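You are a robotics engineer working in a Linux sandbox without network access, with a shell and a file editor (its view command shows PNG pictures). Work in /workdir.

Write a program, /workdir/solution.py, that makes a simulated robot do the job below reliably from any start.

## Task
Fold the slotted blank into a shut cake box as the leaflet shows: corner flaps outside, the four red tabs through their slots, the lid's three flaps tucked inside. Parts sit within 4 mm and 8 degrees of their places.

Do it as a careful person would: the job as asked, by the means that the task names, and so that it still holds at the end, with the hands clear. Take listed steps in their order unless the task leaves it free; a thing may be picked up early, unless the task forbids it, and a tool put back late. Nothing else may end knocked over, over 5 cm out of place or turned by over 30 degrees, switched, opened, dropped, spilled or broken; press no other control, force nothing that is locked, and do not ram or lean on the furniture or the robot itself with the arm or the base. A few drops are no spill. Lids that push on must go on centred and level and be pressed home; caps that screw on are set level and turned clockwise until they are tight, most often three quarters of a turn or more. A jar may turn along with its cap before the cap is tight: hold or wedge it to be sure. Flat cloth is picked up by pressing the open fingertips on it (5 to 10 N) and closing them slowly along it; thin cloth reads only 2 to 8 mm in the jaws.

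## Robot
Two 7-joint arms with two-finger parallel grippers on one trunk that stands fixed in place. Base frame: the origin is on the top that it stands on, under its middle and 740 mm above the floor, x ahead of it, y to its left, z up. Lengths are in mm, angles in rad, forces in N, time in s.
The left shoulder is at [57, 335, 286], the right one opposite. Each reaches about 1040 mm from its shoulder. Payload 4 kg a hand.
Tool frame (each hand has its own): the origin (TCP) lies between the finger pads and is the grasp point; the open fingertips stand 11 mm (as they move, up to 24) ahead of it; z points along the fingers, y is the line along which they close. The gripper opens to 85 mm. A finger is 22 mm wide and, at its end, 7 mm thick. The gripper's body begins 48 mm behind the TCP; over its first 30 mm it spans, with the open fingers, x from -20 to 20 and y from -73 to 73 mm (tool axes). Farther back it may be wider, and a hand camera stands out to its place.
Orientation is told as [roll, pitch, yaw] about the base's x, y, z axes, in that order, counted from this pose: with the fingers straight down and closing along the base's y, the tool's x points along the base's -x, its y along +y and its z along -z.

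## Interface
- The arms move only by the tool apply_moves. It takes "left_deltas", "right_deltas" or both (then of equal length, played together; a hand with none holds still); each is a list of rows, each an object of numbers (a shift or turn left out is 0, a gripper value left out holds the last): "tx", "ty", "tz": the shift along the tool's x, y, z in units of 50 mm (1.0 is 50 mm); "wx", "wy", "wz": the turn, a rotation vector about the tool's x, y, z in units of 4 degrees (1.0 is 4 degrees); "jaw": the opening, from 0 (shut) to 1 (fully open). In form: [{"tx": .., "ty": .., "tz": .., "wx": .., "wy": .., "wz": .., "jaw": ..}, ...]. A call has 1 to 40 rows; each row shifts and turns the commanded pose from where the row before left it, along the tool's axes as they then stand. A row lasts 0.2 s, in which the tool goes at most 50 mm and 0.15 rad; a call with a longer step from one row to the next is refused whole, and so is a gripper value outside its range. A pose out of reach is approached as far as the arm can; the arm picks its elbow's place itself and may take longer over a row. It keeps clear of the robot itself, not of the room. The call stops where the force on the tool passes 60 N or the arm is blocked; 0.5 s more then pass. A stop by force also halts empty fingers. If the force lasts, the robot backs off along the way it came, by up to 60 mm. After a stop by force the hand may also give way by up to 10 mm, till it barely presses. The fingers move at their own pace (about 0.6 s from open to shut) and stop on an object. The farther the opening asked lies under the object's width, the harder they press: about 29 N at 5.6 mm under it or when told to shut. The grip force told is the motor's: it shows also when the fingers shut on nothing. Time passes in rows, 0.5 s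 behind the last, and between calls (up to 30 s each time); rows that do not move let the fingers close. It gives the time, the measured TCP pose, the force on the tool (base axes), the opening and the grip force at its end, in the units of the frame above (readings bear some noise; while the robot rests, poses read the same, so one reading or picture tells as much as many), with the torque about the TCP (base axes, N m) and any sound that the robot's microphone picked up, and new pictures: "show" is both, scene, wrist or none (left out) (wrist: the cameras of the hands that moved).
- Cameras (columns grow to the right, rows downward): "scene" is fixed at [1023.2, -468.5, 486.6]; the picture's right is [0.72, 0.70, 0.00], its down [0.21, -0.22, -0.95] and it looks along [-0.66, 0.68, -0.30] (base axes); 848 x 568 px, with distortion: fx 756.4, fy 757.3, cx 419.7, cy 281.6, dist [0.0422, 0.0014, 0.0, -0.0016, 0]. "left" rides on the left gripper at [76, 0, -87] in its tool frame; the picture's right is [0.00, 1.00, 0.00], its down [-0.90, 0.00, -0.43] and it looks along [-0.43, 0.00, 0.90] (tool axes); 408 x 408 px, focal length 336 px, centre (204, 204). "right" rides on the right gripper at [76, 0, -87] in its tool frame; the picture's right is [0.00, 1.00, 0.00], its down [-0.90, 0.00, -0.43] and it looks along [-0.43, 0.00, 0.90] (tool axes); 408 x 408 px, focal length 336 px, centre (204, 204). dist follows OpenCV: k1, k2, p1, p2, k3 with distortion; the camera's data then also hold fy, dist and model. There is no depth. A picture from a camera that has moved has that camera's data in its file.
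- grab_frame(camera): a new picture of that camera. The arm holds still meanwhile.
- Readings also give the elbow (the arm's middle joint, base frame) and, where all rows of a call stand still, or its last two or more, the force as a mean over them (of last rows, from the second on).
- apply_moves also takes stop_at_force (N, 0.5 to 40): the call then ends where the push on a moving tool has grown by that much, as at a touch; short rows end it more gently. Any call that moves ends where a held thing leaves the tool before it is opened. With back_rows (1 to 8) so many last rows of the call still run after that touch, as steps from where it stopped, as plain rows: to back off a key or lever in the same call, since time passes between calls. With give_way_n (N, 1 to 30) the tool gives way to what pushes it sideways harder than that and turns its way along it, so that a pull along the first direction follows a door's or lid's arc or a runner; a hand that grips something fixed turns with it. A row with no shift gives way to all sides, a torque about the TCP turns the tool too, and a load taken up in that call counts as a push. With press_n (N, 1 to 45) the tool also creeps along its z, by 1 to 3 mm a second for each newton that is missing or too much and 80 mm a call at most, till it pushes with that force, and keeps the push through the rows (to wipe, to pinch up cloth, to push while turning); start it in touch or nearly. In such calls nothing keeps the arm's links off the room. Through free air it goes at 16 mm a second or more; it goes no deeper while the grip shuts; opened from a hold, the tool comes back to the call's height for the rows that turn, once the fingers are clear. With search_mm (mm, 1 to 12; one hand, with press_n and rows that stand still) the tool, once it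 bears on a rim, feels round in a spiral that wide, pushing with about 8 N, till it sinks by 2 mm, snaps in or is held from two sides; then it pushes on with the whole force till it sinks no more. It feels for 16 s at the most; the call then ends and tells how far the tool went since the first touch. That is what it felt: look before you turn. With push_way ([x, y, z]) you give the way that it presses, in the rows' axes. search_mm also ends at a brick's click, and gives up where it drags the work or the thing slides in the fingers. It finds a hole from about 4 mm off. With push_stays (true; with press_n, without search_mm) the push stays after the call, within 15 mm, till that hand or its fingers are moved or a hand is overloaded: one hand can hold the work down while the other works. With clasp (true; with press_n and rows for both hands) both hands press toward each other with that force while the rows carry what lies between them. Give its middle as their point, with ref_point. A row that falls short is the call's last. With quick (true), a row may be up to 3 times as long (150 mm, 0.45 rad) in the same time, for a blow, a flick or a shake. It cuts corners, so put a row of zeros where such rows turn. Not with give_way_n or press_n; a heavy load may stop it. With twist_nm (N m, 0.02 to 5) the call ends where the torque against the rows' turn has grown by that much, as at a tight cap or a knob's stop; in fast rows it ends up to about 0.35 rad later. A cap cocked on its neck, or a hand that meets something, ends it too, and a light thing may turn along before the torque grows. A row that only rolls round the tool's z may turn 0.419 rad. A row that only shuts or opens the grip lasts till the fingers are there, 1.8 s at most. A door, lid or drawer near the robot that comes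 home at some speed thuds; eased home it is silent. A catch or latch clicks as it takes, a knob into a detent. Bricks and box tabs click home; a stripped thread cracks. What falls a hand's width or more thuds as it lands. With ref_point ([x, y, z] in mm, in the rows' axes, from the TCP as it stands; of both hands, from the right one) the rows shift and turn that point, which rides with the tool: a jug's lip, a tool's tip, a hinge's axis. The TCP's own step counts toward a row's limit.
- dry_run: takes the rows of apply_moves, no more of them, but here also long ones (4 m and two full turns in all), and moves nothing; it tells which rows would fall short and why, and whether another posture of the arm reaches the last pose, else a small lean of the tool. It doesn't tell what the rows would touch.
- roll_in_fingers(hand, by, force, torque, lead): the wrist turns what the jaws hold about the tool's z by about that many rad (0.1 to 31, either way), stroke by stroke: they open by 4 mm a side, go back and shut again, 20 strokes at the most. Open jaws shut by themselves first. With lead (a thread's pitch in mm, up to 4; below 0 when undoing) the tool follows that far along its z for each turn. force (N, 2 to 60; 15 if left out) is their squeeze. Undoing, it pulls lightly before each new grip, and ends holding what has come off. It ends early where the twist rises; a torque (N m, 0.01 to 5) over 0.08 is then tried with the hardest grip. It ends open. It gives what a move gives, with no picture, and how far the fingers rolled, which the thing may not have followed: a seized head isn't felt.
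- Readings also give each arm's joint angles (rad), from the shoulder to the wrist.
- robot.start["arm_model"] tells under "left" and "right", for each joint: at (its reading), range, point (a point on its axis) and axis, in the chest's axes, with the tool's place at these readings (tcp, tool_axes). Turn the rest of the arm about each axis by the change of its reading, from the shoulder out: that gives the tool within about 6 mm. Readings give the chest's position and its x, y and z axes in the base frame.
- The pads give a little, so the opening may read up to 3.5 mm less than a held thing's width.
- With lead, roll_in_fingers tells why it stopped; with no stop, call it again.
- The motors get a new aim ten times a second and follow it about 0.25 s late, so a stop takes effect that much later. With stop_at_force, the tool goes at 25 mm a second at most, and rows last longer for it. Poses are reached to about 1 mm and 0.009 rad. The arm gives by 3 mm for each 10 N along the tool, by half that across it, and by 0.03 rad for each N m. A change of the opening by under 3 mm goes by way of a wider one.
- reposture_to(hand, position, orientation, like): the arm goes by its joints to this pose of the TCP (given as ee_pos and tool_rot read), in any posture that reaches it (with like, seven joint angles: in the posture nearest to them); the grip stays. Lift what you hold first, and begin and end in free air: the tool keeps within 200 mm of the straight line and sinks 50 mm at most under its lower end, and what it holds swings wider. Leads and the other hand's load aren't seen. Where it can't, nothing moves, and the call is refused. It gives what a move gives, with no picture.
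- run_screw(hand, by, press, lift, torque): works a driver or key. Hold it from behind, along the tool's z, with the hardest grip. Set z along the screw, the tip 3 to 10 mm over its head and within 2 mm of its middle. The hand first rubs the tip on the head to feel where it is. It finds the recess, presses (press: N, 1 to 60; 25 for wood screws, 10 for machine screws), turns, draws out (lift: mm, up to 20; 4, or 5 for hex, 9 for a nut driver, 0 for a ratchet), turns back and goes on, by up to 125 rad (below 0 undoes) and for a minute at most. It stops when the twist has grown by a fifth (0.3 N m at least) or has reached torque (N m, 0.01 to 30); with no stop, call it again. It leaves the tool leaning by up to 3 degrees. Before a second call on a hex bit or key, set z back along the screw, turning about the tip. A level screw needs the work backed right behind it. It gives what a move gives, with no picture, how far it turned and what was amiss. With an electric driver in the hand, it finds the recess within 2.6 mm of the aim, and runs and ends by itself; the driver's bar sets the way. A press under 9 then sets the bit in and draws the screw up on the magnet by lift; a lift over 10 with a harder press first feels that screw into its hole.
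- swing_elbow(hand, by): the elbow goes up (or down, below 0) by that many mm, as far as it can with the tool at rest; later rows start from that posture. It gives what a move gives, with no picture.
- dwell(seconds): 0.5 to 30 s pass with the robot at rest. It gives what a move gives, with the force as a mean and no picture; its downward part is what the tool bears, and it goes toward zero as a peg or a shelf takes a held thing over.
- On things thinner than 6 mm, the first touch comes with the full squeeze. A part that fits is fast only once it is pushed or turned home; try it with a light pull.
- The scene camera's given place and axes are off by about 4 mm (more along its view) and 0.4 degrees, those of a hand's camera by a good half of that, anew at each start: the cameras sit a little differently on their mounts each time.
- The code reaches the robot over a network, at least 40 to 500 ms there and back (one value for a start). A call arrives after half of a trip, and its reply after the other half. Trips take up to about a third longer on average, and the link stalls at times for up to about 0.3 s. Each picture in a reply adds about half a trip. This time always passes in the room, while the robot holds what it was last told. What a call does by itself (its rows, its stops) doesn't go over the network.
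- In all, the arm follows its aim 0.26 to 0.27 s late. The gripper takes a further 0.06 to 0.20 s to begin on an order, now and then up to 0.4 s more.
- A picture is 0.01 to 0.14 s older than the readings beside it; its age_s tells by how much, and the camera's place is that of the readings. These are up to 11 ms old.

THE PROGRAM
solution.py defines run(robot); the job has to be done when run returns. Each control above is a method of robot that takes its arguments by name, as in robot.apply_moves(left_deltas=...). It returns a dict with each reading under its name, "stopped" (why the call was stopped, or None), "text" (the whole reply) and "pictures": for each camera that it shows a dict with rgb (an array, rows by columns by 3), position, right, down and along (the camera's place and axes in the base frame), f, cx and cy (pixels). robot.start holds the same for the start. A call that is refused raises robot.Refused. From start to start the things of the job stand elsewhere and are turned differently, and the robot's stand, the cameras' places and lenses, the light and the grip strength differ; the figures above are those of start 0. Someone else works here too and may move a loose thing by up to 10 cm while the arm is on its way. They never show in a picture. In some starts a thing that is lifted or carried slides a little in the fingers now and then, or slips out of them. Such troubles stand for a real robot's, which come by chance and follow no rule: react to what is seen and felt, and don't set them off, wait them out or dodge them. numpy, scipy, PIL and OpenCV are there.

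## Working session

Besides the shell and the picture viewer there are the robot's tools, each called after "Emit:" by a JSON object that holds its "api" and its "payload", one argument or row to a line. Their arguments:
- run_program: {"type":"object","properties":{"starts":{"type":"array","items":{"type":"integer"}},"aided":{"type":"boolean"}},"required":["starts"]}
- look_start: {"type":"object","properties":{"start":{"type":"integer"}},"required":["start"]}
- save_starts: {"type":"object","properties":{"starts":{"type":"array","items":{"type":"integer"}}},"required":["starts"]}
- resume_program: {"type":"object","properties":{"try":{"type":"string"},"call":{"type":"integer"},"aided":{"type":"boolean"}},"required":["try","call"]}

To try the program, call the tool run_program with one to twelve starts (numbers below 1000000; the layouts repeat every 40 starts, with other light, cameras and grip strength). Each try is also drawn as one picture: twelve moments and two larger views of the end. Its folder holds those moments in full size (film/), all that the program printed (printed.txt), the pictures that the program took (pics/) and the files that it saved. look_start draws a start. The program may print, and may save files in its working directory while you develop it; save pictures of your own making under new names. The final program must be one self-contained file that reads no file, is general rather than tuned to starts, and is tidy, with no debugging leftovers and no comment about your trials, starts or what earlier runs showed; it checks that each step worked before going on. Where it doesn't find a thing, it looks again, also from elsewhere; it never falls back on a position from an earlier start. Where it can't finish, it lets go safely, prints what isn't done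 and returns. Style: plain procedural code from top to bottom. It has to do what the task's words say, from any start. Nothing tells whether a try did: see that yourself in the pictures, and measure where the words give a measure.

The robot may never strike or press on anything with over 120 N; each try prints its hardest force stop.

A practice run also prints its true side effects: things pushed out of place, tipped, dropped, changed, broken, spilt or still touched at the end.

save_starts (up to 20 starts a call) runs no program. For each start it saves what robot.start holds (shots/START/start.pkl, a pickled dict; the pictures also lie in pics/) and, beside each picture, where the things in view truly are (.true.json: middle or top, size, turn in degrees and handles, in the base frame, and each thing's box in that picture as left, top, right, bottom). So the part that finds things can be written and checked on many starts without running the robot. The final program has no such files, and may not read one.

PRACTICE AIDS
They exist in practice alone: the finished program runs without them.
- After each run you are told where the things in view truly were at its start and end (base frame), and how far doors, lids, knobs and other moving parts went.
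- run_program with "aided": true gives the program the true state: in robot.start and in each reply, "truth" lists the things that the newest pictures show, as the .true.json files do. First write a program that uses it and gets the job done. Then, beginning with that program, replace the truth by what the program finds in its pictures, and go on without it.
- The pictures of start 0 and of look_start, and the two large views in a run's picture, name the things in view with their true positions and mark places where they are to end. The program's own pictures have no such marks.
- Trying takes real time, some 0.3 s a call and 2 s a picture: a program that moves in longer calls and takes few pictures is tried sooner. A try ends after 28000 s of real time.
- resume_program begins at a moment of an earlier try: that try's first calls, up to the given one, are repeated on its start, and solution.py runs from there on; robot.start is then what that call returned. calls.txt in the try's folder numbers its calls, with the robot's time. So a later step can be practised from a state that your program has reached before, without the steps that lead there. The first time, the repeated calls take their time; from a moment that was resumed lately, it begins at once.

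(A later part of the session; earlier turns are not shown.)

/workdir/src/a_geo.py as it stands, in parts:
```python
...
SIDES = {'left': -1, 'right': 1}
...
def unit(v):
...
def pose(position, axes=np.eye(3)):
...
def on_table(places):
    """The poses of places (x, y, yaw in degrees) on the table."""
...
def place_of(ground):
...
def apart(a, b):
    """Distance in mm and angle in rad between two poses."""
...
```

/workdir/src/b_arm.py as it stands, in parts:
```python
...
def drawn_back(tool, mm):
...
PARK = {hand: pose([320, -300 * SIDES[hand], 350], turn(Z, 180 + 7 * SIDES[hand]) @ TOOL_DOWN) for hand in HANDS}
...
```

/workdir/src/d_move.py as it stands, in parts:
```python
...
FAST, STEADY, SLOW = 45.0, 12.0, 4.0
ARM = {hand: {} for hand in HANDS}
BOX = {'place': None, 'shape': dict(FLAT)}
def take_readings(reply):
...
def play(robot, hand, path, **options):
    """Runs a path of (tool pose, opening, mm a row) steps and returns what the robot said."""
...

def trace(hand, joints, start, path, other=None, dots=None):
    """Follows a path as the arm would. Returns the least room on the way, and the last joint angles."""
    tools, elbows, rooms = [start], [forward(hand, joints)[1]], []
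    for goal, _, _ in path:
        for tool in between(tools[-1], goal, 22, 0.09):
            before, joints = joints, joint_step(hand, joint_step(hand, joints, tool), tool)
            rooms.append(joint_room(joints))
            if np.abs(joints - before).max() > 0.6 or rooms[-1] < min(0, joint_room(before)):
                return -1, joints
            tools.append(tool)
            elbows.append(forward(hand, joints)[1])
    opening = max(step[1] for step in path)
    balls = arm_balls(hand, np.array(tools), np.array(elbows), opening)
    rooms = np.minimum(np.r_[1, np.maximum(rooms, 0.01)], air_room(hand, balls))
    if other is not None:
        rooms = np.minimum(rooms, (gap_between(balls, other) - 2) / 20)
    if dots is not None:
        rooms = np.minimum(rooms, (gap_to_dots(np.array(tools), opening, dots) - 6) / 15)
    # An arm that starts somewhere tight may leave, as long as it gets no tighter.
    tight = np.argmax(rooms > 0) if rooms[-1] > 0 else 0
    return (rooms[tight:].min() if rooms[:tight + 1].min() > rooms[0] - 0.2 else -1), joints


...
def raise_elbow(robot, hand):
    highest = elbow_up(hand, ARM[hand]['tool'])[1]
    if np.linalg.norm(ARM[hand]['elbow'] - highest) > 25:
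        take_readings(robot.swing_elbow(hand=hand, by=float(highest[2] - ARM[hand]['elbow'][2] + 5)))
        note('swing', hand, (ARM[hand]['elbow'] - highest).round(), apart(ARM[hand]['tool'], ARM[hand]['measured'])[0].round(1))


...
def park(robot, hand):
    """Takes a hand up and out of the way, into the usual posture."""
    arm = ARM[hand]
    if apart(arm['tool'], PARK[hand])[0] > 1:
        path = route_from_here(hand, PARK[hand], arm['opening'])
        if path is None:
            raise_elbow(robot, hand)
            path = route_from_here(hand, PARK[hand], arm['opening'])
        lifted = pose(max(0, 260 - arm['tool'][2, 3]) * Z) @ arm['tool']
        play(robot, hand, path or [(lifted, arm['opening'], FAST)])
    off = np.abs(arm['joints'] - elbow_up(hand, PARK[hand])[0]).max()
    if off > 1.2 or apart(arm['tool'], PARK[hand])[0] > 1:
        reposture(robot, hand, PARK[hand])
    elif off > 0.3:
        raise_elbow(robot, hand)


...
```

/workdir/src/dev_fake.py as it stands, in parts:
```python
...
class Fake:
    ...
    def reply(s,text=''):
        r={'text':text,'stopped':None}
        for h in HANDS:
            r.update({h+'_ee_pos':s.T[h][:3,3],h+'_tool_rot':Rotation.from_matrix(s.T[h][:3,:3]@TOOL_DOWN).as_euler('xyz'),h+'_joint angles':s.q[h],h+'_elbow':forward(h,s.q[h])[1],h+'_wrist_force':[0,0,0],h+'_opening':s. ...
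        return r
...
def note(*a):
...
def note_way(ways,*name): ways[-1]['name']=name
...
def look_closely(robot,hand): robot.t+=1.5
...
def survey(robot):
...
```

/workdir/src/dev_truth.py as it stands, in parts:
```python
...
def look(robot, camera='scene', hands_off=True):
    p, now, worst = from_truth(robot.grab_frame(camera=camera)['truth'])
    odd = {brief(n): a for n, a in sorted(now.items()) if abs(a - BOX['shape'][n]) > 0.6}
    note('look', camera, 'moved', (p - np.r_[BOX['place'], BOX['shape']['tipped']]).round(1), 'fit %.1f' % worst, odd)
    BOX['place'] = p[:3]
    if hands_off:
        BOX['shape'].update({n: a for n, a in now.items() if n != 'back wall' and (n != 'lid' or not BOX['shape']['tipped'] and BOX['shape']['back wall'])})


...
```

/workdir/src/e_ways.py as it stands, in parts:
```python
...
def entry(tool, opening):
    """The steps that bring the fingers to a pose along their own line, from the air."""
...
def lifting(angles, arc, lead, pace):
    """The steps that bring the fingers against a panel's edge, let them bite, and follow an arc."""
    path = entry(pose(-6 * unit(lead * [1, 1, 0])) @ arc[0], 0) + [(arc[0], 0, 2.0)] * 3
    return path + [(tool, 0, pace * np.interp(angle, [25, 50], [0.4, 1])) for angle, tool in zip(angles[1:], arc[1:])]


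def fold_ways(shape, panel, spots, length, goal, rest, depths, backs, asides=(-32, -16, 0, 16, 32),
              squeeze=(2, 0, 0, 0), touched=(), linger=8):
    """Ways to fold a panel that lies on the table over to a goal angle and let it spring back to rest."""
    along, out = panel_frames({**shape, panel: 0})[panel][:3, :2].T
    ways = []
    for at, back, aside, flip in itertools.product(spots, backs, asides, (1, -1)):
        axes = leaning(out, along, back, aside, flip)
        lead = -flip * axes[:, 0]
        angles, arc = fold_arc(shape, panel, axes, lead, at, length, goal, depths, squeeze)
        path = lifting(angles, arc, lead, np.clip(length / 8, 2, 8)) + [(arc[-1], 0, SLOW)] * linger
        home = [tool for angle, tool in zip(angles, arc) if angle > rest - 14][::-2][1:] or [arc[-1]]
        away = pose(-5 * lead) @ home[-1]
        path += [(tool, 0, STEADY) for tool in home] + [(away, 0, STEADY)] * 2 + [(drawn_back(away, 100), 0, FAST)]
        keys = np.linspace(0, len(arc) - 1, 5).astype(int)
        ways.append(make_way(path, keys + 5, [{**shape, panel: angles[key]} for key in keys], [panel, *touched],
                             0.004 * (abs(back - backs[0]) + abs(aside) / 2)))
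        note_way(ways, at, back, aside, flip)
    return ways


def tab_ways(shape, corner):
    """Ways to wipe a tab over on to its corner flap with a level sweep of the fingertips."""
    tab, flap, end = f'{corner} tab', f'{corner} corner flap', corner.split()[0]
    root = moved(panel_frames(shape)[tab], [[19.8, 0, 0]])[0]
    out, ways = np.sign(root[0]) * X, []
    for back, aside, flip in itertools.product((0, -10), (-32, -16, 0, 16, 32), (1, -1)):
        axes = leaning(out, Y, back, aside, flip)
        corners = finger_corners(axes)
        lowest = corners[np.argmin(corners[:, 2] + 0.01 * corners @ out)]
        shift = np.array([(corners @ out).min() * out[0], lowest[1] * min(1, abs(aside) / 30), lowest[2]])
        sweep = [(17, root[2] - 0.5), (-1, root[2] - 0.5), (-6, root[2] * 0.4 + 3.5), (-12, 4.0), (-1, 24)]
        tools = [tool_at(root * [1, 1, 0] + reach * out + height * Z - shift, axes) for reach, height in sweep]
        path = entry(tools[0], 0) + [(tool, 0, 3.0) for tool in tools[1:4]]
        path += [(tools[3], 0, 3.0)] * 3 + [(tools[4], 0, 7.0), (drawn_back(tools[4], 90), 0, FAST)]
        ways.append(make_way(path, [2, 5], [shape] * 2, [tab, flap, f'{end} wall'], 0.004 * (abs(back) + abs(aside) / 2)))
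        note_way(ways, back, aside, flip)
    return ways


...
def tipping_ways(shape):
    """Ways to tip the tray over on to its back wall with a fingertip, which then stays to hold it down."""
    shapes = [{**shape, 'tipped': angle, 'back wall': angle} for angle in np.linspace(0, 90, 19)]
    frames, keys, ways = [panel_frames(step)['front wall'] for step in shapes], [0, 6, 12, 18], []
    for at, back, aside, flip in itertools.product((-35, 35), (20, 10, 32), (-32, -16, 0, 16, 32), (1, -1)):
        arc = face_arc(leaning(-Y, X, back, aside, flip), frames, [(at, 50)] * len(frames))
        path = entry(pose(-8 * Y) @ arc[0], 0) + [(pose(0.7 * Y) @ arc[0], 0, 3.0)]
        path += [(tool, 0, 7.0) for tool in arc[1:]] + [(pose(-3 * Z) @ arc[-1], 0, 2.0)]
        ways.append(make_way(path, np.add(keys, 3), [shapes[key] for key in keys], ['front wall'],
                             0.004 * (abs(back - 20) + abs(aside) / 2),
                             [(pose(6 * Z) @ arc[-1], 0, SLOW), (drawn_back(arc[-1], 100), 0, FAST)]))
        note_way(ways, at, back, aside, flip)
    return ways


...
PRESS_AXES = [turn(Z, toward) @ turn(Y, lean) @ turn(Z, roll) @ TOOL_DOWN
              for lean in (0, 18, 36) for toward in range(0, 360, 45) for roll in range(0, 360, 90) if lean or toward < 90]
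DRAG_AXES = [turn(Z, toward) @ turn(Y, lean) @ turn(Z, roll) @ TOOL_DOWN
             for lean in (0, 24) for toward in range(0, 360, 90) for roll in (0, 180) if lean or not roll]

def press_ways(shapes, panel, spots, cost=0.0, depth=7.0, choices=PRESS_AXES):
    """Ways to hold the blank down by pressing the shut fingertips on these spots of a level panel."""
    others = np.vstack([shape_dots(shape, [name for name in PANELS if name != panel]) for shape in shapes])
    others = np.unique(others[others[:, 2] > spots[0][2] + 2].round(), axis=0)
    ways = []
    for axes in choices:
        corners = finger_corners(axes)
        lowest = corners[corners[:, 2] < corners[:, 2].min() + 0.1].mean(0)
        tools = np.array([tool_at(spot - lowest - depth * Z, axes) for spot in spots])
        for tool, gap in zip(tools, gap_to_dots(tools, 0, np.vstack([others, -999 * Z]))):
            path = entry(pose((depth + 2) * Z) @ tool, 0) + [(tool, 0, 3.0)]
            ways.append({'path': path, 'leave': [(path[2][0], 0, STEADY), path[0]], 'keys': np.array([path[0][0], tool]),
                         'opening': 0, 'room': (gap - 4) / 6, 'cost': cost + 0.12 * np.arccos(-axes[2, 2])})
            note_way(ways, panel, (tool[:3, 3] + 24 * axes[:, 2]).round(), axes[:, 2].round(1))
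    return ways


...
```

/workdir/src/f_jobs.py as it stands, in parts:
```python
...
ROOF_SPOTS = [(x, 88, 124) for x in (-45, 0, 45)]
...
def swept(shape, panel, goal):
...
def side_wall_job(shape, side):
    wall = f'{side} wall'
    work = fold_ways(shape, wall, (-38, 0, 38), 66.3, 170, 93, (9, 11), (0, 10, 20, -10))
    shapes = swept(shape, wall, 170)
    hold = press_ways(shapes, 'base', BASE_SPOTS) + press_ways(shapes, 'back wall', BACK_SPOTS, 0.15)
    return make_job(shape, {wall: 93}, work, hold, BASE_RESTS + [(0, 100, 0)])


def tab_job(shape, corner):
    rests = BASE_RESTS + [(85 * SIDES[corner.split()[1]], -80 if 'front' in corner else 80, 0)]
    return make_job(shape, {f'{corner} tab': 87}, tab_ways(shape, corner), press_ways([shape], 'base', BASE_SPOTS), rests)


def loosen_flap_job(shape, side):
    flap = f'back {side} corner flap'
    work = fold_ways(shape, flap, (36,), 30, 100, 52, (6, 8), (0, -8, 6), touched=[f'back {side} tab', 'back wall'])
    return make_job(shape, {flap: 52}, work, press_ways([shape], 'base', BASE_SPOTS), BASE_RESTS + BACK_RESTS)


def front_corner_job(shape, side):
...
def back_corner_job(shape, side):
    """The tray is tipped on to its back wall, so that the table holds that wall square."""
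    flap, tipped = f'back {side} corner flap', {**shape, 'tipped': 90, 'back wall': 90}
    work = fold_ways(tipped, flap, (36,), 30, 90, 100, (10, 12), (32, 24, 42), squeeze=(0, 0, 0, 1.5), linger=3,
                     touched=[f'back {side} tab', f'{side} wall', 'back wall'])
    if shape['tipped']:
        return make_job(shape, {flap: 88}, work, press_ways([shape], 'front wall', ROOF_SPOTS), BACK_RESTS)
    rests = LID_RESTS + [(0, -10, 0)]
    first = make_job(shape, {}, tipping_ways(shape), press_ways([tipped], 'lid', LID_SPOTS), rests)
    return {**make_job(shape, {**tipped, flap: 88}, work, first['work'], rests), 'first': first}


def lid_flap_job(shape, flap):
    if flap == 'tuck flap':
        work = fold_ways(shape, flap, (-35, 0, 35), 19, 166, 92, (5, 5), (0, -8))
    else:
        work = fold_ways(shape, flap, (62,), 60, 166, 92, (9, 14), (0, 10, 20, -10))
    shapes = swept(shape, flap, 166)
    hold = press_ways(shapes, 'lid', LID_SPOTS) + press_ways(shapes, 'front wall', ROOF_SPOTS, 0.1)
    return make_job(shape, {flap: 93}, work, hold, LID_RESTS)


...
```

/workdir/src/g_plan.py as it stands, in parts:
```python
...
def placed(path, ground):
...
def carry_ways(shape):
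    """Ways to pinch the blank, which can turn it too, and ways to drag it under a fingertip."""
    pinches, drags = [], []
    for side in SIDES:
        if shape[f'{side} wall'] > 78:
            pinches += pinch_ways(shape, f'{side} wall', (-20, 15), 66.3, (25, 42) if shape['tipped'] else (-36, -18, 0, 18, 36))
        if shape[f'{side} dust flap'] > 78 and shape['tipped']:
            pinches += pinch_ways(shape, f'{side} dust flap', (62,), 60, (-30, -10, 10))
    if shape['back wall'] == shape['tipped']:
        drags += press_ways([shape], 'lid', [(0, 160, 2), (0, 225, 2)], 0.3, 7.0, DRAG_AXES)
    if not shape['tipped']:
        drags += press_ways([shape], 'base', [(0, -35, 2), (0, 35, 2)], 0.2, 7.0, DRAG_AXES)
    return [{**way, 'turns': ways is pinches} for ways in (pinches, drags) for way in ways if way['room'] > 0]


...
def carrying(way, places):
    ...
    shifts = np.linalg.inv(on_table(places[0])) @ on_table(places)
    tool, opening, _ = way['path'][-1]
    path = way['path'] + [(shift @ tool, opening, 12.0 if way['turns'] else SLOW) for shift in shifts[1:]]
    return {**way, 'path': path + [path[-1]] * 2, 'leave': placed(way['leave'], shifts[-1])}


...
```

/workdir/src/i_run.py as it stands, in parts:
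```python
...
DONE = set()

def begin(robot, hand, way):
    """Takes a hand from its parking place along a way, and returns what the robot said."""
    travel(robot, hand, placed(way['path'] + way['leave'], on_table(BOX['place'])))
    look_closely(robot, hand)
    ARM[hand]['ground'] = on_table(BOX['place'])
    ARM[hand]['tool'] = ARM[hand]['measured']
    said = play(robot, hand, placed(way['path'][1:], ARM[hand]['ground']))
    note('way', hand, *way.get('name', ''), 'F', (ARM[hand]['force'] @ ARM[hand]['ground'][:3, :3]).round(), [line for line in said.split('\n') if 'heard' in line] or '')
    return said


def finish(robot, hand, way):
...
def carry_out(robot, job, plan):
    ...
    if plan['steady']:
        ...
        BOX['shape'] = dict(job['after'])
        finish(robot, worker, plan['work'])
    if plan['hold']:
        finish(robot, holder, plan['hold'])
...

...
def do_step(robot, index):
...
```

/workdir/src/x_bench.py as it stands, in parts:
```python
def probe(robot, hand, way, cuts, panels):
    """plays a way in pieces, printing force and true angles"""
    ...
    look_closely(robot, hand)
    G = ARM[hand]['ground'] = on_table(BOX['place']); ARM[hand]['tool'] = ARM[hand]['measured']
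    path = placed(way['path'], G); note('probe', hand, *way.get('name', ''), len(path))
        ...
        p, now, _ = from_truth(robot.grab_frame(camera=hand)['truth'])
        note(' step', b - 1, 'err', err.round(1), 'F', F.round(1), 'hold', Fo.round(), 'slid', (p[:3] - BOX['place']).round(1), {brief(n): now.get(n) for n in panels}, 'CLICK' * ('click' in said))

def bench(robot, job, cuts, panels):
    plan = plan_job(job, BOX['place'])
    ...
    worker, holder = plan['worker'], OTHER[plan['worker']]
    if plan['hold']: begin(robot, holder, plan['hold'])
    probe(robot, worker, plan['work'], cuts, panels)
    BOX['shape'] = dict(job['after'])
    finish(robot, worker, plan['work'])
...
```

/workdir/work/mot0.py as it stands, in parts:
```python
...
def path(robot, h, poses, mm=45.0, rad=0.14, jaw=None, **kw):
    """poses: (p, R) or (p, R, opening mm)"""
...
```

```bash
cd /workdir/src; python3 - <<'E'
s=open('e_ways.py').read()
s=s.replace("path += [(tools[3], 0, 3.0)] * 3 + [(tools[4], 0, 7.0)","path += [(tools[4], 0, 7.0)")
s=s.replace("def press_ways(shapes, panel, spots, cost=0.0, depth=7.0, choices=PRESS_AXES):","def press_ways(shapes, panel, spots, cost=0.0, force=22, choices=PRESS_AXES):")
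s=s.replace("spot - lowest - depth * Z","spot - lowest - 4 * Z").replace("entry(pose((depth + 2) * Z) @ tool, 0)","entry(pose(6 * Z) @ tool, 0)")
s=s.replace("""            ways.append({'path': path, 'leave': [(path[2][0], 0, STEADY), path[0]], 'keys': np.array([path[0][0], tool]),
                         'opening': 0, 'room': (gap - 4) / 6, 'cost': cost + 0.12 * np.arccos(-axes[2, 2])})""","""            ways.append({'path': path, 'leave': [(pose(14 * Z) @ tool, 0, 7.0), path[0]], 'keys': np.array([path[0][0], tool]),
                         'opening': 0, 'room': (gap - 4) / 6, 'cost': cost + 0.2 * np.arccos(-axes[2, 2]), 'press': force})""")
s=s.replace("(drawn_back(arc[-1], 100), 0, FAST)]))\n        note_way(ways, at, back, aside, flip)\n    return ways","(drawn_back(arc[-1], 100), 0, FAST)]))\n        note_way(ways, at, back, aside, flip)\n    return [{**way, 'press': 12} for way in ways]")
s=s.replace("[(pose(6 * Z) @ arc[-1], 0, SLOW)","[(pose(12 * Z) @ arc[-1], 0, SLOW)").replace("[(pose(0.7 * Y) @ arc[0], 0, 3.0)]","[(pose(1.0 * Y) @ arc[0], 0, 2.5)] * 3").replace("['front wall'],\n","['front wall'],\n").replace("np.add(keys, 3), [shapes[key] for key in keys], ['front wall']","np.add(keys, 5), [shapes[key] for key in keys], ['front wall']")
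s=s.replace("linger=8)","linger=12)")
open('e_ways.py','w').write(s)
s=open('f_jobs.py').read()
s=s.replace("66.3, 170, 93,","66.3, 173, 94,").replace("swept(shape, wall, 170)","swept(shape, wall, 173)").replace("{wall: 93}","{wall: 94}").replace("{f'{corner} tab': 87}","{f'{corner} tab': 83}")
s=s.replace("press_ways([shape], 'front wall', ROOF_SPOTS)","press_ways([shape], 'front wall', ROOF_SPOTS, 0, 12)").replace("ROOF_SPOTS, 0.1)","ROOF_SPOTS, 0.2, 12)")
s=s.replace("touched=[f'back {side} tab', 'back wall'])","touched=[f'back {side} tab', 'back wall'], linger=4)")
open('f_jobs.py','w').write(s)
s=open('g_plan.py').read()
s=s.replace("0.3, 7.0, DRAG_AXES","0.3, 22, DRAG_AXES").replace("0.2, 7.0, DRAG_AXES","0.2, 22, DRAG_AXES")
s=s.replace("""    path = way['path'] + [(shift @ tool, opening, 12.0 if way['turns'] else SLOW) for shift in shifts[1:]]
    return {**way, 'path': path + [path[-1]] * 2, 'leave': placed(way['leave'], shifts[-1])}""","""    path = [(shift @ tool, opening, STEADY if way['turns'] else SLOW) for shift in shifts[1:]]
    return {**way, 'leave': path + [path[-1]] * 2 + placed(way['leave'], shifts[-1])}""")
open('g_plan.py','w').write(s)
s=open('i_run.py').read()
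s=s.replace("""    note('way',""","""    if 'press' in way:
        press_down(robot, hand, way['press'])
    note('way',""")
s=s.replace("def begin(",'''def press_down(robot, hand, force):
    """Goes deeper until the fingertips bear down with about this force."""
    arm = ARM[hand]
    for _ in range(5):
        if arm['force'][2] > 0.8 * force:
            return
        deeper = pose(-min(4, (force - arm['force'][2]) / 2.5) * Z)
        arm['ground'] = deeper @ arm['ground']
        play(robot, hand, [(deeper @ arm['tool'], 0, 2.0)])
    raise RuntimeError(f'the {hand} hand found nothing to press on')


def begin(''')
open('i_run.py','w').write(s)
s=open('dev_fake.py').read()
s=s.replace("h+'_wrist_force':[0,0,0]","h+'_wrist_force':[0,0,22]")
open('dev_fake.py','w').write(s)
s=open('dev_truth.py').read()
s=s.replace("    note('look', camera,","    if hands_off or np.abs(p[:3] - BOX['place']).max() > 1.5: note('look', camera,")
open('dev_truth.py','w').write(s)
s=open('d_move.py').read()
s=s.replace("        note('swing', hand, (ARM[hand]['elbow'] - highest).round(), apart(ARM[hand]['tool'], ARM[hand]['measured'])[0].round(1))\n","        ARM[hand]['tool'] = ARM[hand]['measured']\n")
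s=s.replace("apart(arm['tool'], PARK[hand])[0] > 1:","apart(arm['tool'], PARK[hand])[0] > 8:")
open('d_move.py','w').write(s)
E
cat x_bench.py > x1.py; cat >> x1.py <<'E'
def run(robot):
    take_readings(robot.start); survey(robot)
    DONE.update([(0, 'left'), (0, 'right'), (1, 'back left'), (2, 'left')])
    for index in (1, 2): do_step(robot, index)
    for side in SIDES:
        bench(robot, front_corner_job(BOX['shape'], side), [6, -12, -10, -6, -2], ['front wall', f'front {side} corner flap', f'front {side} tab', f'{side} wall'])
E
python3 mk.py truth resume=019_start19:82 extra=x1.py; tail -3 ../runs/019_start19/calls.txt
```

```text
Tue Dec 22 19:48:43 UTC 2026
1279 lines
80 230.6 s apply_moves
81 236.3 s apply_moves
82 236.8 s grab_frame
```

Emit:
{"api": "resume_program", "payload": {
  "try": "019_start19",
  "call": 82,
  "aided": true
}}

```text
start 19: the program ran to its end; ended at 478 s after 98 calls; force stops 0; side effects: none; picture: runs/020_start19/film.png
truly, at the start (base frame, mm): sturdy cake box middle [220.0, -12.0, 1.0], turned -166.0 degrees; cake box leaflet middle [487.0, -317.0, 133.0], turned -87.0 degrees; green staff t-shirt middle [607.0, 143.0, 44.0], its own corners (two of the hem, then the upper outer ends) [[513.0, 135.0, 4.0], [617.0, 162.0, 2.0], [526.0, 14.0, 12.0], [538.0, 202.0, 1.0]], the middle of its top edge [717.0, 111.0, 5.0], 12% lying open; sturdy cake box left dust flap middle [350.0, -174.0, 6.0], turned to 14.0 degrees (shut 90.0, open 0.0); sturdy cake box front left tab middle [304.0, 90.0, 12.0], turned to 16.0 degrees (shut 84.0, open 0.0); sturdy cake box back left tab middle [342.0, -64.0, 8.0], turned to 16.0 degrees (shut 84.0, open 0.0); sturdy cake box tuck flap middle [282.0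, -262.0, 4.0], turned to 16.0 degrees (shut 90.0, open 0.0); sturdy cake box back left corner flap middle [325.0, -82.0, 3.0], turned to 10.0 degrees (shut 90.0, open 0.0); sturdy cake box front left corner flap middle [280.0, 98.0, 10.0], turned to 10.0 degrees (shut 90.0, open 0.0); sturdy cake box lid middle [265.0, -194.0, 1.0], turned to -0.0 degrees (shut 90.0, open 0.0); sturdy cake box left wall middle [319.0, 13.0, 9.0], turned to 14.0 degrees (shut 90.0, open 0.0); sturdy cake box back wall middle [243.0, -103.0, 1.0], turned to -0.0 degrees (shut 90.0, open 0.0); sturdy cake box right dust flap middle [181.0, -215.0, 6.0], turned to 14.0 degrees (shut 90.0, open 0.0); sturdy cake box front wall middle [198.0, 79.0, 8.0], turned to 12.0 degrees (shut 90.0, open 0.0); sturdy cake box back right corner flap middle [160.0, -123.0, 3.0], turned to 10.0 degrees (shut 90.0, open 0.0)
truly, at the end (base frame, mm): sturdy cake box middle [252.0, 150.0, 1.0], turned -138.0 degrees; cake box leaflet middle [487.0, -317.0, 133.0], turned -87.0 degrees; sturdy cake box front left corner flap middle [274.0, 232.0, 33.0], turned to 90.4 degrees (shut 90.0, open 0.0); sturdy cake box left wall middle [304.0, 196.0, 35.0], turned to 89.9 degrees (shut 90.0, open 0.0); sturdy cake box front left tab middle [280.0, 216.0, 20.0], turned to 87.0 degrees (shut 84.0, open 0.0); sturdy cake box front wall middle [212.0, 195.0, 34.0], turned to 90.4 degrees (shut 90.0, open 0.0); sturdy cake box back left tab middle [369.0, 146.0, 28.0], turned to 92.2 degrees (shut 84.0, open 0.0); sturdy cake box back left corner flap middle [374.0, 134.0, 12.0], turned to 54.1 degrees (shut 90.0, open 0.0); sturdy cake box front right corner flap middle [168.0, 137.0, 33.0], turned to 89.2 degrees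 (shut 90.0, open 0.0); sturdy cake box right wall middle [203.0, 105.0, 35.0], turned to 93.5 degrees (shut 90.0, open 0.0); sturdy cake box back wall middle [316.0, 80.0, 1.0], turned to 0.0 degrees (shut 90.0, open 0.0); sturdy cake box right dust flap middle [314.0, -48.0, 6.0], turned to 14.0 degrees (shut 90.0, open 0.0); sturdy cake box back right tab middle [239.0, 29.0, 28.0], turned to 40.4 degrees (shut 84.0, open 0.0); sturdy cake box left dust flap middle [443.0, 69.0, 6.0], turned to 14.0 degrees (shut 90.0, open 0.0); sturdy cake box back right corner flap middle [255.0, 27.0, 11.0], turned to 47.4 degrees (shut 90.0, open 0.0); sturdy cake box tuck flap middle [425.0, -41.0, 4.0], turned to 16.0 degrees (shut 90.0, open 0.0)
truly, parts that move: sturdy cake box left dust flap turns from 90 (shut) to 0 (open) degrees: 14 at the start, 14 to 14 on the way, 14 at the end; sturdy cake box front left tab turns from 84 (shut) to 0 (open) degrees: 16 at the start, 16 to 87.1 on the way, 87 at the end; sturdy cake box back left tab turns from 84 (shut) to 0 (open) degrees: 16 at the start, 16 to 169.3 on the way, 92.2 at the end; sturdy cake box tuck flap turns from 90 (shut) to 0 (open) degrees: 16 at the start, 16 to 16 on the way, 16 at the end; sturdy cake box back left corner flap turns from 90 (shut) to 0 (open) degrees: 10 at the start, 3.2 to 98.9 on the way, 54.1 at the end; sturdy cake box front left corner flap turns from 90 (shut) to 0 (open) degrees: 10 at the start, 5.4 to 90.8 on the way, 90.4 at the end; sturdy cake box lid turns from 90 (shut) to 0 (open) degrees: -0 at the start, -0.1 to 0.1 on the way, -0 at the end; sturdy cake box left wall turns from 90 (shut) to 0 (open) degrees: 14 at the start, 14 to 140.1 on the way, 89.9 at the end
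ved [ 0.3 -0.3 -0.   0. ] fit 0.5 {'brt': 40.4}
133  368 way right base [-10.  38.   1.] [-0.3  0.  -1. ] F [ 2.  6. 21.] 
135  372 probe left 0 12 1 32
137  377  step 5 err [-0.3 -2.5  0.3] F [-0.3 -9.3  2.3] hold [ 3.  3. 21.] slid [ 0.3  0.1 -0.1] {'fw': 10.0, 'flcf': 5.5, 'flt': 87.1, 'lw': 90.0} 
139  382  step 19 err [-1.   0.8  0.5] F [-0.  -1.5  0.8] hold [ 2.  4. 20.] slid [ 0.6 -0.  -0.2] {'fw': 90.1, 'flcf': 5.5, 'flt': 87.1, 'lw': 90.0} 
141  385  step 21 err [-0.6  0.6  0.3] F [ 0.3 -1.6  0.1] hold [ 2.  3. 20.] slid [ 0.9  0.3 -0.4] {'fw': 90.2, 'flcf': 5.5, 'flt': 87.1, 'lw': 90.0} 
143  390  step 25 err [-1.6 -0.3  0.4] F [-1.6 -3.   0.5] hold [ 1.  4. 21.] slid [ 0.9  0.4 -0.4] {'fw': 90.5, 'flcf': 79.5, 'flt': 87.0, 'lw': 90.0} 
145  393  step 29 err [-1.5 -0.9  0.2] F [-3.3 -5.4  0. ] hold [ 1.  3. 21.] slid [ 0.9  0.3 -0.4] {'fw': 90.5, 'flcf': 90.8, 'flt': 87.0, 'lw': 90.0} CLICK
147  396  step 31 err [0.1 1.5 0.9] F [-0.1  0.4  0.6] hold [ 1.  3. 21.] slid [ 0.9  0.4 -0.4] {'fw': 90.5, 'flcf': 90.8, 'flt': 87.0, 'lw': 90.0} 
151  407 look scene moved [ 0.3 -0.5 -0.4  0. ] fit 0.6 {'flcf': 90.7}
151  407 carry left pinch [ 250.  150. -168.] -> [ 250.  150. -138.]
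154  422 way left left wall -20 0 1 F [ 0. -0. -1.] 
157  428 look scene moved [1.3 0.1 0.  0. ] fit 0.5 {'brcf': 47.4}
161  436 way left base [-32.   0.  -2.] [ 0.  0. -1.] F [-1. -3. 20.] 
163  441 probe right 0 12 1 19
165  445  step 5 err [-1.   0.7 -0.4] F [ 0.5 -0.9  0.5] hold [-0. -2. 19.] slid [ 0.1 -0.1  0.1] {'fw': 90.4, 'frcf': 5.9, 'frt': 86.2, 'rw': 93.5} 
167  446  step 6 err [-1.1  1.2 -0.4] F [ 0.7 -1.3  0.6] hold [ 1. -2. 20.] slid [ 0.4 -0.1  0.2] {'fw': 90.4, 'frcf': 5.9, 'frt': 86.2, 'rw': 93.5} 
169  449  step 8 err [-1.2  1.5  0.7] F [-0.3 -0.3 -0.3] hold [ 1. -1. 20.] slid [ 0.4 -0.5  0.3] {'fw': 90.5, 'frcf': 5.9, 'frt': 86.2, 'rw': 93.5} 
171  454  step 12 err [-0.1  0.5  0.3] F [ 0.8 -3.5  0.5] hold [-0. -0. 21.] slid [ 0.7 -0.9  0.2] {'fw': 90.5, 'frcf': 80.6, 'frt': 86.2, 'rw': 93.5} 
173  458  step 16 err [1.2 0.  0.3] F [ 2.7 -3.4  0.4] hold [-0. -0. 19.] slid [ 1.4 -1.   0.2] {'fw': 90.5, 'frcf': 89.3, 'frt': 86.2, 'rw': 93.5} CLICK
175  460  step 18 err [-0.4  2.1  1.3] F [-0.2  0.1  0.7] hold [-1.  0. 20.] slid [ 1.4 -1.   0.2] {'fw': 90.5, 'frcf': 89.3, 'frt': 86.2, 'rw': 93.5} 
177  473 reposture right [-0.05 -0.   -0.03 -0.   -0.01 -0.    0.02]
180  477 look scene moved [ 0.9 -0.3  0.3  0. ] fit 0.5 {'brcf': 47.4, 'frcf': 89.2}
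180  477 end
```

```bash
cd /workdir; head -16 runs/020_start19/printed.txt | cut -c1-200
```

```text
 82    0 tab_job front left left 1.48
 87  251 way right base [ 0. 38. -2.] [ 0.  0. -1.] F [ 2.  5. 20.] 
 90  259 way left 0 0 1 F [-1. -0.  0.] 
 94  268 look scene moved [-0.1  0.6 -0.   0. ] fit 0.5 {'flcf': 5.4, 'flt': 87.1, 'fw': 9.9}
 94  268 tab_job back right right 1.32
 98  276 way left base [-32.   0.  -2.] [ 0.  0. -1.] F [ 0. -2. 20.] 
101  286 way right -10 32 -1 F [-1.  0.  1.] 
105  293 look scene moved [ 0.1  0.  -0.   0. ] fit 0.6 {}
105  293 tab_job front right right 1.29
109  301 way left base [10. -0.  1.] [ 0.3 -0.  -1. ] F [ 1. -1. 21.] 
112  313 way right 0 16 1 F [-0.  1.  1.] 
116  323 look scene moved [ 0.1 -0.2  0.   0. ] fit 0.5 {'brt': 81.2, 'frcf': 5.8, 'frt': 86.2}
116  323 loosen_flap_job right right 1.45
120  331 way left base [-32.   0.  -2.] [ 0.  0. -1.] F [ 1. -1. 18.] 
124  348 way right 36 0 16 -1 F [ 0. -1.  0.] 
128  355 look scene moved [ 0.3 -0.3 -0.   0. ] fit 0.5 {'brt': 40.4}
```

```bash
cd /workdir/src; cat x_bench.py > x1.py; cat >> x1.py <<'E'
def run(robot):
    take_readings(robot.start); survey(robot)
    bench(robot, loosen_flap_job(BOX['shape'], 'right'), [3, 6, 9, 13, 17, 23, -4], ['back right tab', 'back right corner flap'])
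E
python3 mk.py truth resume=020_start19:116 extra=x1.py
```

```text
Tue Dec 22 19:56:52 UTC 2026
1276 lines
```

Emit:
{"api": "resume_program", "payload": {
  "try": "020_start19",
  "call": 116,
  "aided": true
}}

```text
start 19: the program ran to its end; ended at 370 s after 27 calls; force stops 0; side effects: none; picture: runs/021_start19/film.png
truly, at the start (base frame, mm): sturdy cake box middle [220.0, -12.0, 1.0], turned -166.0 degrees; cake box leaflet middle [487.0, -317.0, 133.0], turned -87.0 degrees; green staff t-shirt middle [607.0, 143.0, 44.0], its own corners (two of the hem, then the upper outer ends) [[513.0, 135.0, 4.0], [617.0, 162.0, 2.0], [526.0, 14.0, 12.0], [538.0, 202.0, 1.0]], the middle of its top edge [717.0, 111.0, 5.0], 12% lying open; sturdy cake box left dust flap middle [350.0, -174.0, 6.0], turned to 14.0 degrees (shut 90.0, open 0.0); sturdy cake box front left tab middle [304.0, 90.0, 12.0], turned to 16.0 degrees (shut 84.0, open 0.0); sturdy cake box back left tab middle [342.0, -64.0, 8.0], turned to 16.0 degrees (shut 84.0, open 0.0); sturdy cake box tuck flap middle [282.0, -262.0, 4.0], turned to 16.0 degrees (shut 90.0, open 0.0); sturdy cake box back left corner flap middle [325.0, -82.0, 3.0], turned to 10.0 degrees (shut 90.0, open 0.0); sturdy cake box front left corner flap middle [280.0, 98.0, 10.0], turned to 10.0 degrees (shut 90.0, open 0.0); sturdy cake box lid middle [265.0, -194.0, 1.0], turned to -0.0 degrees (shut 90.0, open 0.0); sturdy cake box left wall middle [319.0, 13.0, 9.0], turned to 14.0 degrees (shut 90.0, open 0.0); sturdy cake box back wall middle [243.0, -103.0, 1.0], turned to -0.0 degrees (shut 90.0, open 0.0); sturdy cake box right dust flap middle [181.0, -215.0, 6.0], turned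 to 14.0 degrees (shut 90.0, open 0.0); sturdy cake box front wall middle [198.0, 79.0, 8.0], turned to 12.0 degrees (shut 90.0, open 0.0); sturdy cake box back right corner flap middle [160.0, -123.0, 3.0], turned to 10.0 degrees (shut 90.0, open 0.0)
truly, at the end (base frame, mm): sturdy cake box middle [250.0, 149.0, 1.0], turned -168.0 degrees; cake box leaflet middle [487.0, -317.0, 133.0], turned -87.0 degrees; sturdy cake box front left tab middle [332.0, 247.0, 13.0], turned to 87.1 degrees (shut 84.0, open 0.0); sturdy cake box left wall middle [318.0, 164.0, 35.0], turned to 90.0 degrees (shut 90.0, open 0.0); sturdy cake box front left corner flap middle [314.0, 258.0, 8.0], turned to 5.5 degrees (shut 90.0, open 0.0); sturdy cake box front wall middle [231.0, 241.0, 7.0], turned to 10.1 degrees (shut 90.0, open 0.0); sturdy cake box right wall middle [185.0, 135.0, 35.0], turned to 93.7 degrees (shut 90.0, open 0.0); sturdy cake box back left tab middle [349.0, 88.0, 28.0], turned to 92.2 degrees (shut 84.0, open 0.0); sturdy cake box front right corner flap middle [148.0, 222.0, 8.0], turned to 5.9 degrees (shut 90.0, open 0.0); sturdy cake box front right tab middle [135.0, 205.0, 13.0], turned to 86.2 degrees (shut 84.0, open 0.0); sturdy cake box tuck flap middle [304.0, -103.0, 4.0], turned to 16.0 degrees (shut 90.0, open 0.0); sturdy cake box back left corner flap middle [347.0, 75.0, 12.0], turned to 54.2 degrees (shut 90.0, open 0.0); sturdy cake box back wall middle [270.0, 57.0, 1.0], turned to 0.0 degrees (shut 90.0, open 0.0); sturdy cake box back right tab middle [183.0, 52.0, 28.0], turned to 81.1 degrees (shut 84.0, open 0.0); sturdy cake box right dust flap middle [205.0, -53.0, 6.0], turned to 14.0 degrees (shut 90.0, open 0.0); sturdy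 cake box lid middle [290.0, -35.0, 1.0], turned to -0.1 degrees (shut 90.0, open 0.0)
truly, parts that move: sturdy cake box left dust flap turns from 90 (shut) to 0 (open) degrees: 14 at the start, 14 to 14 on the way, 14 at the end; sturdy cake box front left tab turns from 84 (shut) to 0 (open) degrees: 16 at the start, 16 to 87.1 on the way, 87.1 at the end; sturdy cake box back left tab turns from 84 (shut) to 0 (open) degrees: 16 at the start, 16 to 92.3 on the way, 92.2 at the end; sturdy cake box tuck flap turns from 90 (shut) to 0 (open) degrees: 16 at the start, 16 to 16 on the way, 16 at the end; sturdy cake box back left corner flap turns from 90 (shut) to 0 (open) degrees: 10 at the start, 10 to 54.3 on the way, 54.2 at the end; sturdy cake box front left corner flap turns from 90 (shut) to 0 (open) degrees: 10 at the start, 5.4 to 10 on the way, 5.5 at the end; sturdy cake box lid turns from 90 (shut) to 0 (open) degrees: -0 at the start, -0.1 to -0 on the way, -0.1 at the end; sturdy cake box left wall turns from 90 (shut) to 0 (open) degrees: 14 at the start, 14 to 90.1 on the way, 90 at the end
121  336 way left base [-32.   0.  -2.] [ 0.  0. -1.] F [ 2. -2. 24.] 
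123  339 probe right 36 0 16 -1 34
125  342  step 2 err [ 0.2 -0.  -1.1] F [-0.  -0.2  0.5] hold [ 1. -2. 23.] slid [-0.  0. -0.] {'brt': 81.1, 'brcf': 6.0} 
127  345  step 5 err [ 1.5  0.9 -0.9] F [2.4 0.6 0.9] hold [ 2. -2. 23.] slid [ 0.2 -0.1  0.1] {'brt': 81.1, 'brcf': 5.6} 
129  348  step 8 err [ 2.7  1.7 -1.3] F [4.4 1.2 1.8] hold [ 1. -2. 22.] slid [ 0.6 -0.1  0.1] {'brt': 81.1, 'brcf': 15.9} 
131  350  step 12 err [ 1.3  0.4 -0.1] F [ 2.6 -0.6  1.4] hold [ 0. -3. 23.] slid [ 1.  -0.   0.2] {'brt': 81.1, 'brcf': 43.0} 
133  353  step 16 err [-0.6 -0.  -0.5] F [0.5 0.1 0.2] hold [-1. -2. 23.] slid [ 1.  -0.   0.2] {'brt': 81.1, 'brcf': 68.9} 
135  356  step 22 err [ 0.2 -0.7 -0.5] F [0.2 0.4 0.6] hold [ 0. -2. 22.] slid [ 1.  -0.1  0.2] {'brt': 81.1, 'brcf': 94.4} 
137  359  step 29 err [ 0.5  0.1 -1. ] F [-0.5  0.2 -1. ] hold [-0. -2. 23.] slid [ 1.  -0.2  0.2] {'brt': 81.1, 'brcf': 50.4} 
139  362  step 33 err [-0.4  0.3 -0.3] F [-0.6  0.   0.2] hold [ 0. -2. 23.] slid [ 1.  -0.2  0.2] {'brt': 81.1, 'brcf': 50.1} 
143  370 look scene moved [ 0.6 -0.1  0.1 -0. ] fit 0.5 {}
143  370 end
```

```bash
cd /workdir/src; python3 - <<'E'
s=open('e_ways.py').read()
s=s.replace("entry(pose(-6 * unit(lead * [1, 1, 0])) @ arc[0], 0)","entry(pose(-9 * unit(lead * [1, 1, 0])) @ arc[0], 0)")
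open('e_ways.py','w').write(s)
s=open('i_run.py').read()
s=s.replace("    ARM[hand]['tool'] = ARM[hand]['measured']\n","")
s=s.replace("    look_closely(robot, hand)\n","    settle(robot, hand)\n    look_closely(robot, hand)\n")
open('i_run.py','w').write(s)
s=open('d_move.py').read()
s=s.replace("by=float(highest[2] - ARM[hand]['elbow'][2] + 5)))\n        ARM[hand]['tool'] = ARM[hand]['measured']\n","by=float(highest[2] - ARM[hand]['elbow'][2] + 5)))\n        note('swung', ((ARM[hand]['measured'] - ARM[hand]['tool'])[:3, 3]).round(1))\n")
s=s.replace("def trace(",'''def settle(robot, hand):
    """Lets a hand in the air come to rest, and takes over its pose if it isn't where it was sent."""
    arm = ARM[hand]
    before = arm['measured']
    play(robot, hand, [(arm['tool'], arm['opening'], SLOW)] * 2)
    distance, angle = apart(arm['tool'], arm['measured'])
    note('settle', (before - arm['tool'])[:3, 3].round(1), (arm['measured'] - arm['tool'])[:3, 3].round(1), '%.3f' % angle)
    if distance > 2 or angle > 0.015:
        arm['tool'] = arm['measured']


def trace(''')
open('d_move.py','w').write(s)
s=open('x_bench.py').read()
s=s.replace("    look_closely(robot, hand)\n","    settle(robot, hand); look_closely(robot, hand)\n").replace("; ARM[hand]['tool'] = ARM[hand]['measured']","")
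s=s.replace("'slid', (p[:3] - BOX['place']).round(1)","'slid', (p - np.r_[BOX['place'], 0]).round(1)")
s=s.replace("def bench(robot, job, cuts, panels):","def bench(robot, job, cuts, panels, hcuts=None):")
s=s.replace("    if plan['hold']: begin(robot, holder, plan['hold'])\n    probe(robot, worker, plan['work'], cuts, panels)\n","""    if plan['steady']: begin(robot, worker, plan['steady'])
    if plan['hold'] and hcuts:
        probe(robot, holder, plan['hold'], hcuts, panels)
        if 'press' in plan['hold']: press_down(robot, holder, plan['hold']['press'])
    elif plan['hold']: begin(robot, holder, plan['hold'])
    BOX['shape'].update({name: job['after'][name] for name in ('tipped', 'back wall')})
    BOX['place'] = place_of(on_table(BOX['place']) @ on_table(job['shift']))
    if plan['steady']: finish(robot, worker, plan['steady'])
    if plan['work']: probe(robot, worker, plan['work'], cuts, panels)
""").replace("    finish(robot, worker, plan['work'])\n","    if plan['work']: finish(robot, worker, plan['work'])\n")
open('x_bench.py','w').write(s)
E
cat x_bench.py > x1.py; cat >> x1.py <<'E'
def run(robot):
    take_readings(robot.start); survey(robot)
    do_step(robot, 3)
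    for side in SIDES:
        bench(robot, back_corner_job(BOX['shape'], side), [6, -9, -6], ['back wall', 'lid', f'back {side} corner flap', f'back {side} tab', f'{side} wall'], None if BOX['shape']['tipped'] else [6, 9, 15, 21])
E
python3 mk.py truth quiet resume=021_start19:143 extra=x1.py
```

```text
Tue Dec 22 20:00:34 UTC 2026
1296 lines
```

Emit:
{"api": "resume_program", "payload": {
  "try": "021_start19",
  "call": 143,
  "aided": true
}}

```text
start 19: the program crashed; ended at 444 s after 19 calls; force stops 0; side effects: none; picture: runs/022_start19/film.png
truly, at the start (base frame, mm): sturdy cake box middle [220.0, -12.0, 1.0], turned -166.0 degrees; cake box leaflet middle [487.0, -317.0, 133.0], turned -87.0 degrees; green staff t-shirt middle [607.0, 143.0, 44.0], its own corners (two of the hem, then the upper outer ends) [[513.0, 135.0, 4.0], [617.0, 162.0, 2.0], [526.0, 14.0, 12.0], [538.0, 202.0, 1.0]], the middle of its top edge [717.0, 111.0, 5.0], 12% lying open; sturdy cake box left dust flap middle [350.0, -174.0, 6.0], turned to 14.0 degrees (shut 90.0, open 0.0); sturdy cake box front left tab middle [304.0, 90.0, 12.0], turned to 16.0 degrees (shut 84.0, open 0.0); sturdy cake box back left tab middle [342.0, -64.0, 8.0], turned to 16.0 degrees (shut 84.0, open 0.0); sturdy cake box tuck flap middle [282.0, -262.0, 4.0], turned to 16.0 degrees (shut 90.0, open 0.0); sturdy cake box back left corner flap middle [325.0, -82.0, 3.0], turned to 10.0 degrees (shut 90.0, open 0.0); sturdy cake box front left corner flap middle [280.0, 98.0, 10.0], turned to 10.0 degrees (shut 90.0, open 0.0); sturdy cake box lid middle [265.0, -194.0, 1.0], turned to -0.0 degrees (shut 90.0, open 0.0); sturdy cake box left wall middle [319.0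, 13.0, 9.0], turned to 14.0 degrees (shut 90.0, open 0.0); sturdy cake box back wall middle [243.0, -103.0, 1.0], turned to -0.0 degrees (shut 90.0, open 0.0); sturdy cake box right dust flap middle [181.0, -215.0, 6.0], turned to 14.0 degrees (shut 90.0, open 0.0); sturdy cake box front wall middle [198.0, 79.0, 8.0], turned to 12.0 degrees (shut 90.0, open 0.0); sturdy cake box back right corner flap middle [160.0, -123.0, 3.0], turned to 10.0 degrees (shut 90.0, open 0.0)
truly, at the end (base frame, mm): sturdy cake box middle [251.0, 150.0, 1.0], turned -168.0 degrees; sturdy cake box right wall middle [185.0, 136.0, 35.0], turned to 93.7 degrees (shut 90.0, open 0.0); sturdy cake box back right tab middle [183.0, 53.0, 28.0], turned to 81.1 degrees (shut 84.0, open 0.0); sturdy cake box front right corner flap middle [156.0, 190.0, 33.0], turned to 5.9 degrees (shut 90.0, open 0.0); sturdy cake box front right tab middle [142.0, 180.0, 20.0], turned to 86.2 degrees (shut 84.0, open 0.0); sturdy cake box front wall middle [238.0, 209.0, 34.0], turned to 90.5 degrees (shut 90.0, open 0.0); sturdy cake box back right corner flap middle [192.0, 42.0, 12.0], turned to 50.0 degrees (shut 90.0, open 0.0); sturdy cake box left wall middle [318.0, 164.0, 35.0], turned to 90.0 degrees (shut 90.0, open 0.0); sturdy cake box back wall middle [270.0, 57.0, 1.0], turned to 0.0 degrees (shut 90.0, open 0.0); sturdy cake box front left corner flap middle [310.0, 210.0, 33.0], turned to 90.7 degrees (shut 90.0, open 0.0); sturdy cake box front left tab middle [308.0, 193.0, 20.0], turned to 87.0 degrees (shut 84.0, open 0.0); sturdy cake box back left corner flap middle [347.0, 75.0, 12.0], turned to 54.2 degrees (shut 90.0, open 0.0); sturdy cake box right dust flap middle [204.0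, -52.0, 6.0], turned to 14.0 degrees (shut 90.0, open 0.0); sturdy cake box lid middle [289.0, -34.0, 1.0], turned to -0.0 degrees (shut 90.0, open 0.0); sturdy cake box tuck flap middle [303.0, -103.0, 4.0], turned to 16.0 degrees (shut 90.0, open 0.0); green staff t-shirt middle [607.0, 143.0, 44.0], its own corners (two of the hem, then the upper outer ends) [[513.0, 135.0, 4.0], [617.0, 162.0, 2.0], [526.0, 14.0, 12.0], [538.0, 202.0, 1.0]], the middle of its top edge [717.0, 111.0, 5.0], 12% lying open
truly, parts that move: sturdy cake box left dust flap turns from 90 (shut) to 0 (open) degrees: 14 at the start, 14 to 14 on the way, 14 at the end; sturdy cake box front left tab turns from 84 (shut) to 0 (open) degrees: 16 at the start, 16 to 87.1 on the way, 87 at the end; sturdy cake box back left tab turns from 84 (shut) to 0 (open) degrees: 16 at the start, 16 to 92.2 on the way, 92.2 at the end; sturdy cake box tuck flap turns from 90 (shut) to 0 (open) degrees: 16 at the start, 16 to 16 on the way, 16 at the end; sturdy cake box back left corner flap turns from 90 (shut) to 0 (open) degrees: 10 at the start, 10 to 54.3 on the way, 54.2 at the end; sturdy cake box front left corner flap turns from 90 (shut) to 0 (open) degrees: 10 at the start, 5.4 to 90.8 on the way, 90.7 at the end; sturdy cake box lid turns from 90 (shut) to 0 (open) degrees: -0 at the start, -0.1 to -0 on the way, -0 at the end; sturdy cake box left wall turns from 90 (shut) to 0 (open) degrees: 14 at the start, 14 to 90 on the way, 90 at the end
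Traceback (most recent call last):
  File "solution.py", line 1294, in run
    plain_run(Counted(robot))
    ~~~~~~~~~^^^^^^^^^^^^^^^^
  File "solution.py", line 1233, in run
    do_step(robot, 3)
    ~~~~~~~^^^^^^^^^^
  File "solution.py", line 1175, in do_step
    relocate(robot, coming_stages(index, jobs), shunned)
    ~~~~~~~~^^^^^^^^^^^^^^^^^^^^^^^^^^^^^^^^^^^^^^^^^^^^
  File "solution.py", line 1146, in relocate
    begin(robot, hand, way)
    ~~~~~^^^^^^^^^^^^^^^^^^
  File "solution.py", line 1104, in begin
    travel(robot, hand, placed(way['path'] + way['leave'], on_table(BOX['place'])))
    ~~~~~~^^^^^^^^^^^^^^^^^^^^^^^^^^^^^^^^^^^^^^^^^^^^^^^^^^^^^^^^^^^^^^^^^^^^^^^^^
  File "solution.py", line 488, in travel
    reposture(robot, hand, goal)
    ~~~~~~~~~^^^^^^^^^^^^^^^^^^^
  File "solution.py", line 450, in reposture
    take_readings(robot.reposture_to(hand=hand, position=tool[:3, 3].tolist(), orientation=angles.tolist(),
                  ~~~~~~~~~~~~~~~~~~^^^^^^^^^^^^^^^^^^^^^^^^^^^^^^^^^^^^^^^^^^^^^^^^^^^^^^^^^^^^^^^^^^^^^^^
  File "solution.py", line 1261, in call
    reply = getattr(self.robot, name)(*a, **k)
Refused: it found no way there; nothing moved
```

```bash
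cd /workdir; cut -c1-190 runs/022_start19/log.txt
```

```text
143    0 front_corner_job left left 1.41
145  382 settle [-0.1 -1.  -1.2] [ 0.1 -1.4 -0.8] 0.004
149  388 way right base [-10.  38.   1.] [-0.3  0.  -1. ] F [ 3.  3. 19.] 
151  393 settle [ 0.5 -0.2 -0.4] [ 0.7 -0.2 -0. ] 0.004
154  410 way left 0 12 1 F [-1.  0.  1.] ['heard: click']
158  422 swung [ 0.2 -0.2 -1. ]
159  422 look scene moved [ 0.2 -0.5 -0.4  0. ] fit 0.5 {'flcf': 90.7}
159  422 carry right pinch [ 251.  150. -168.] -> [ 226. -250.   12.]
161  443 swung [-0.2 -1.3  0.2]
```

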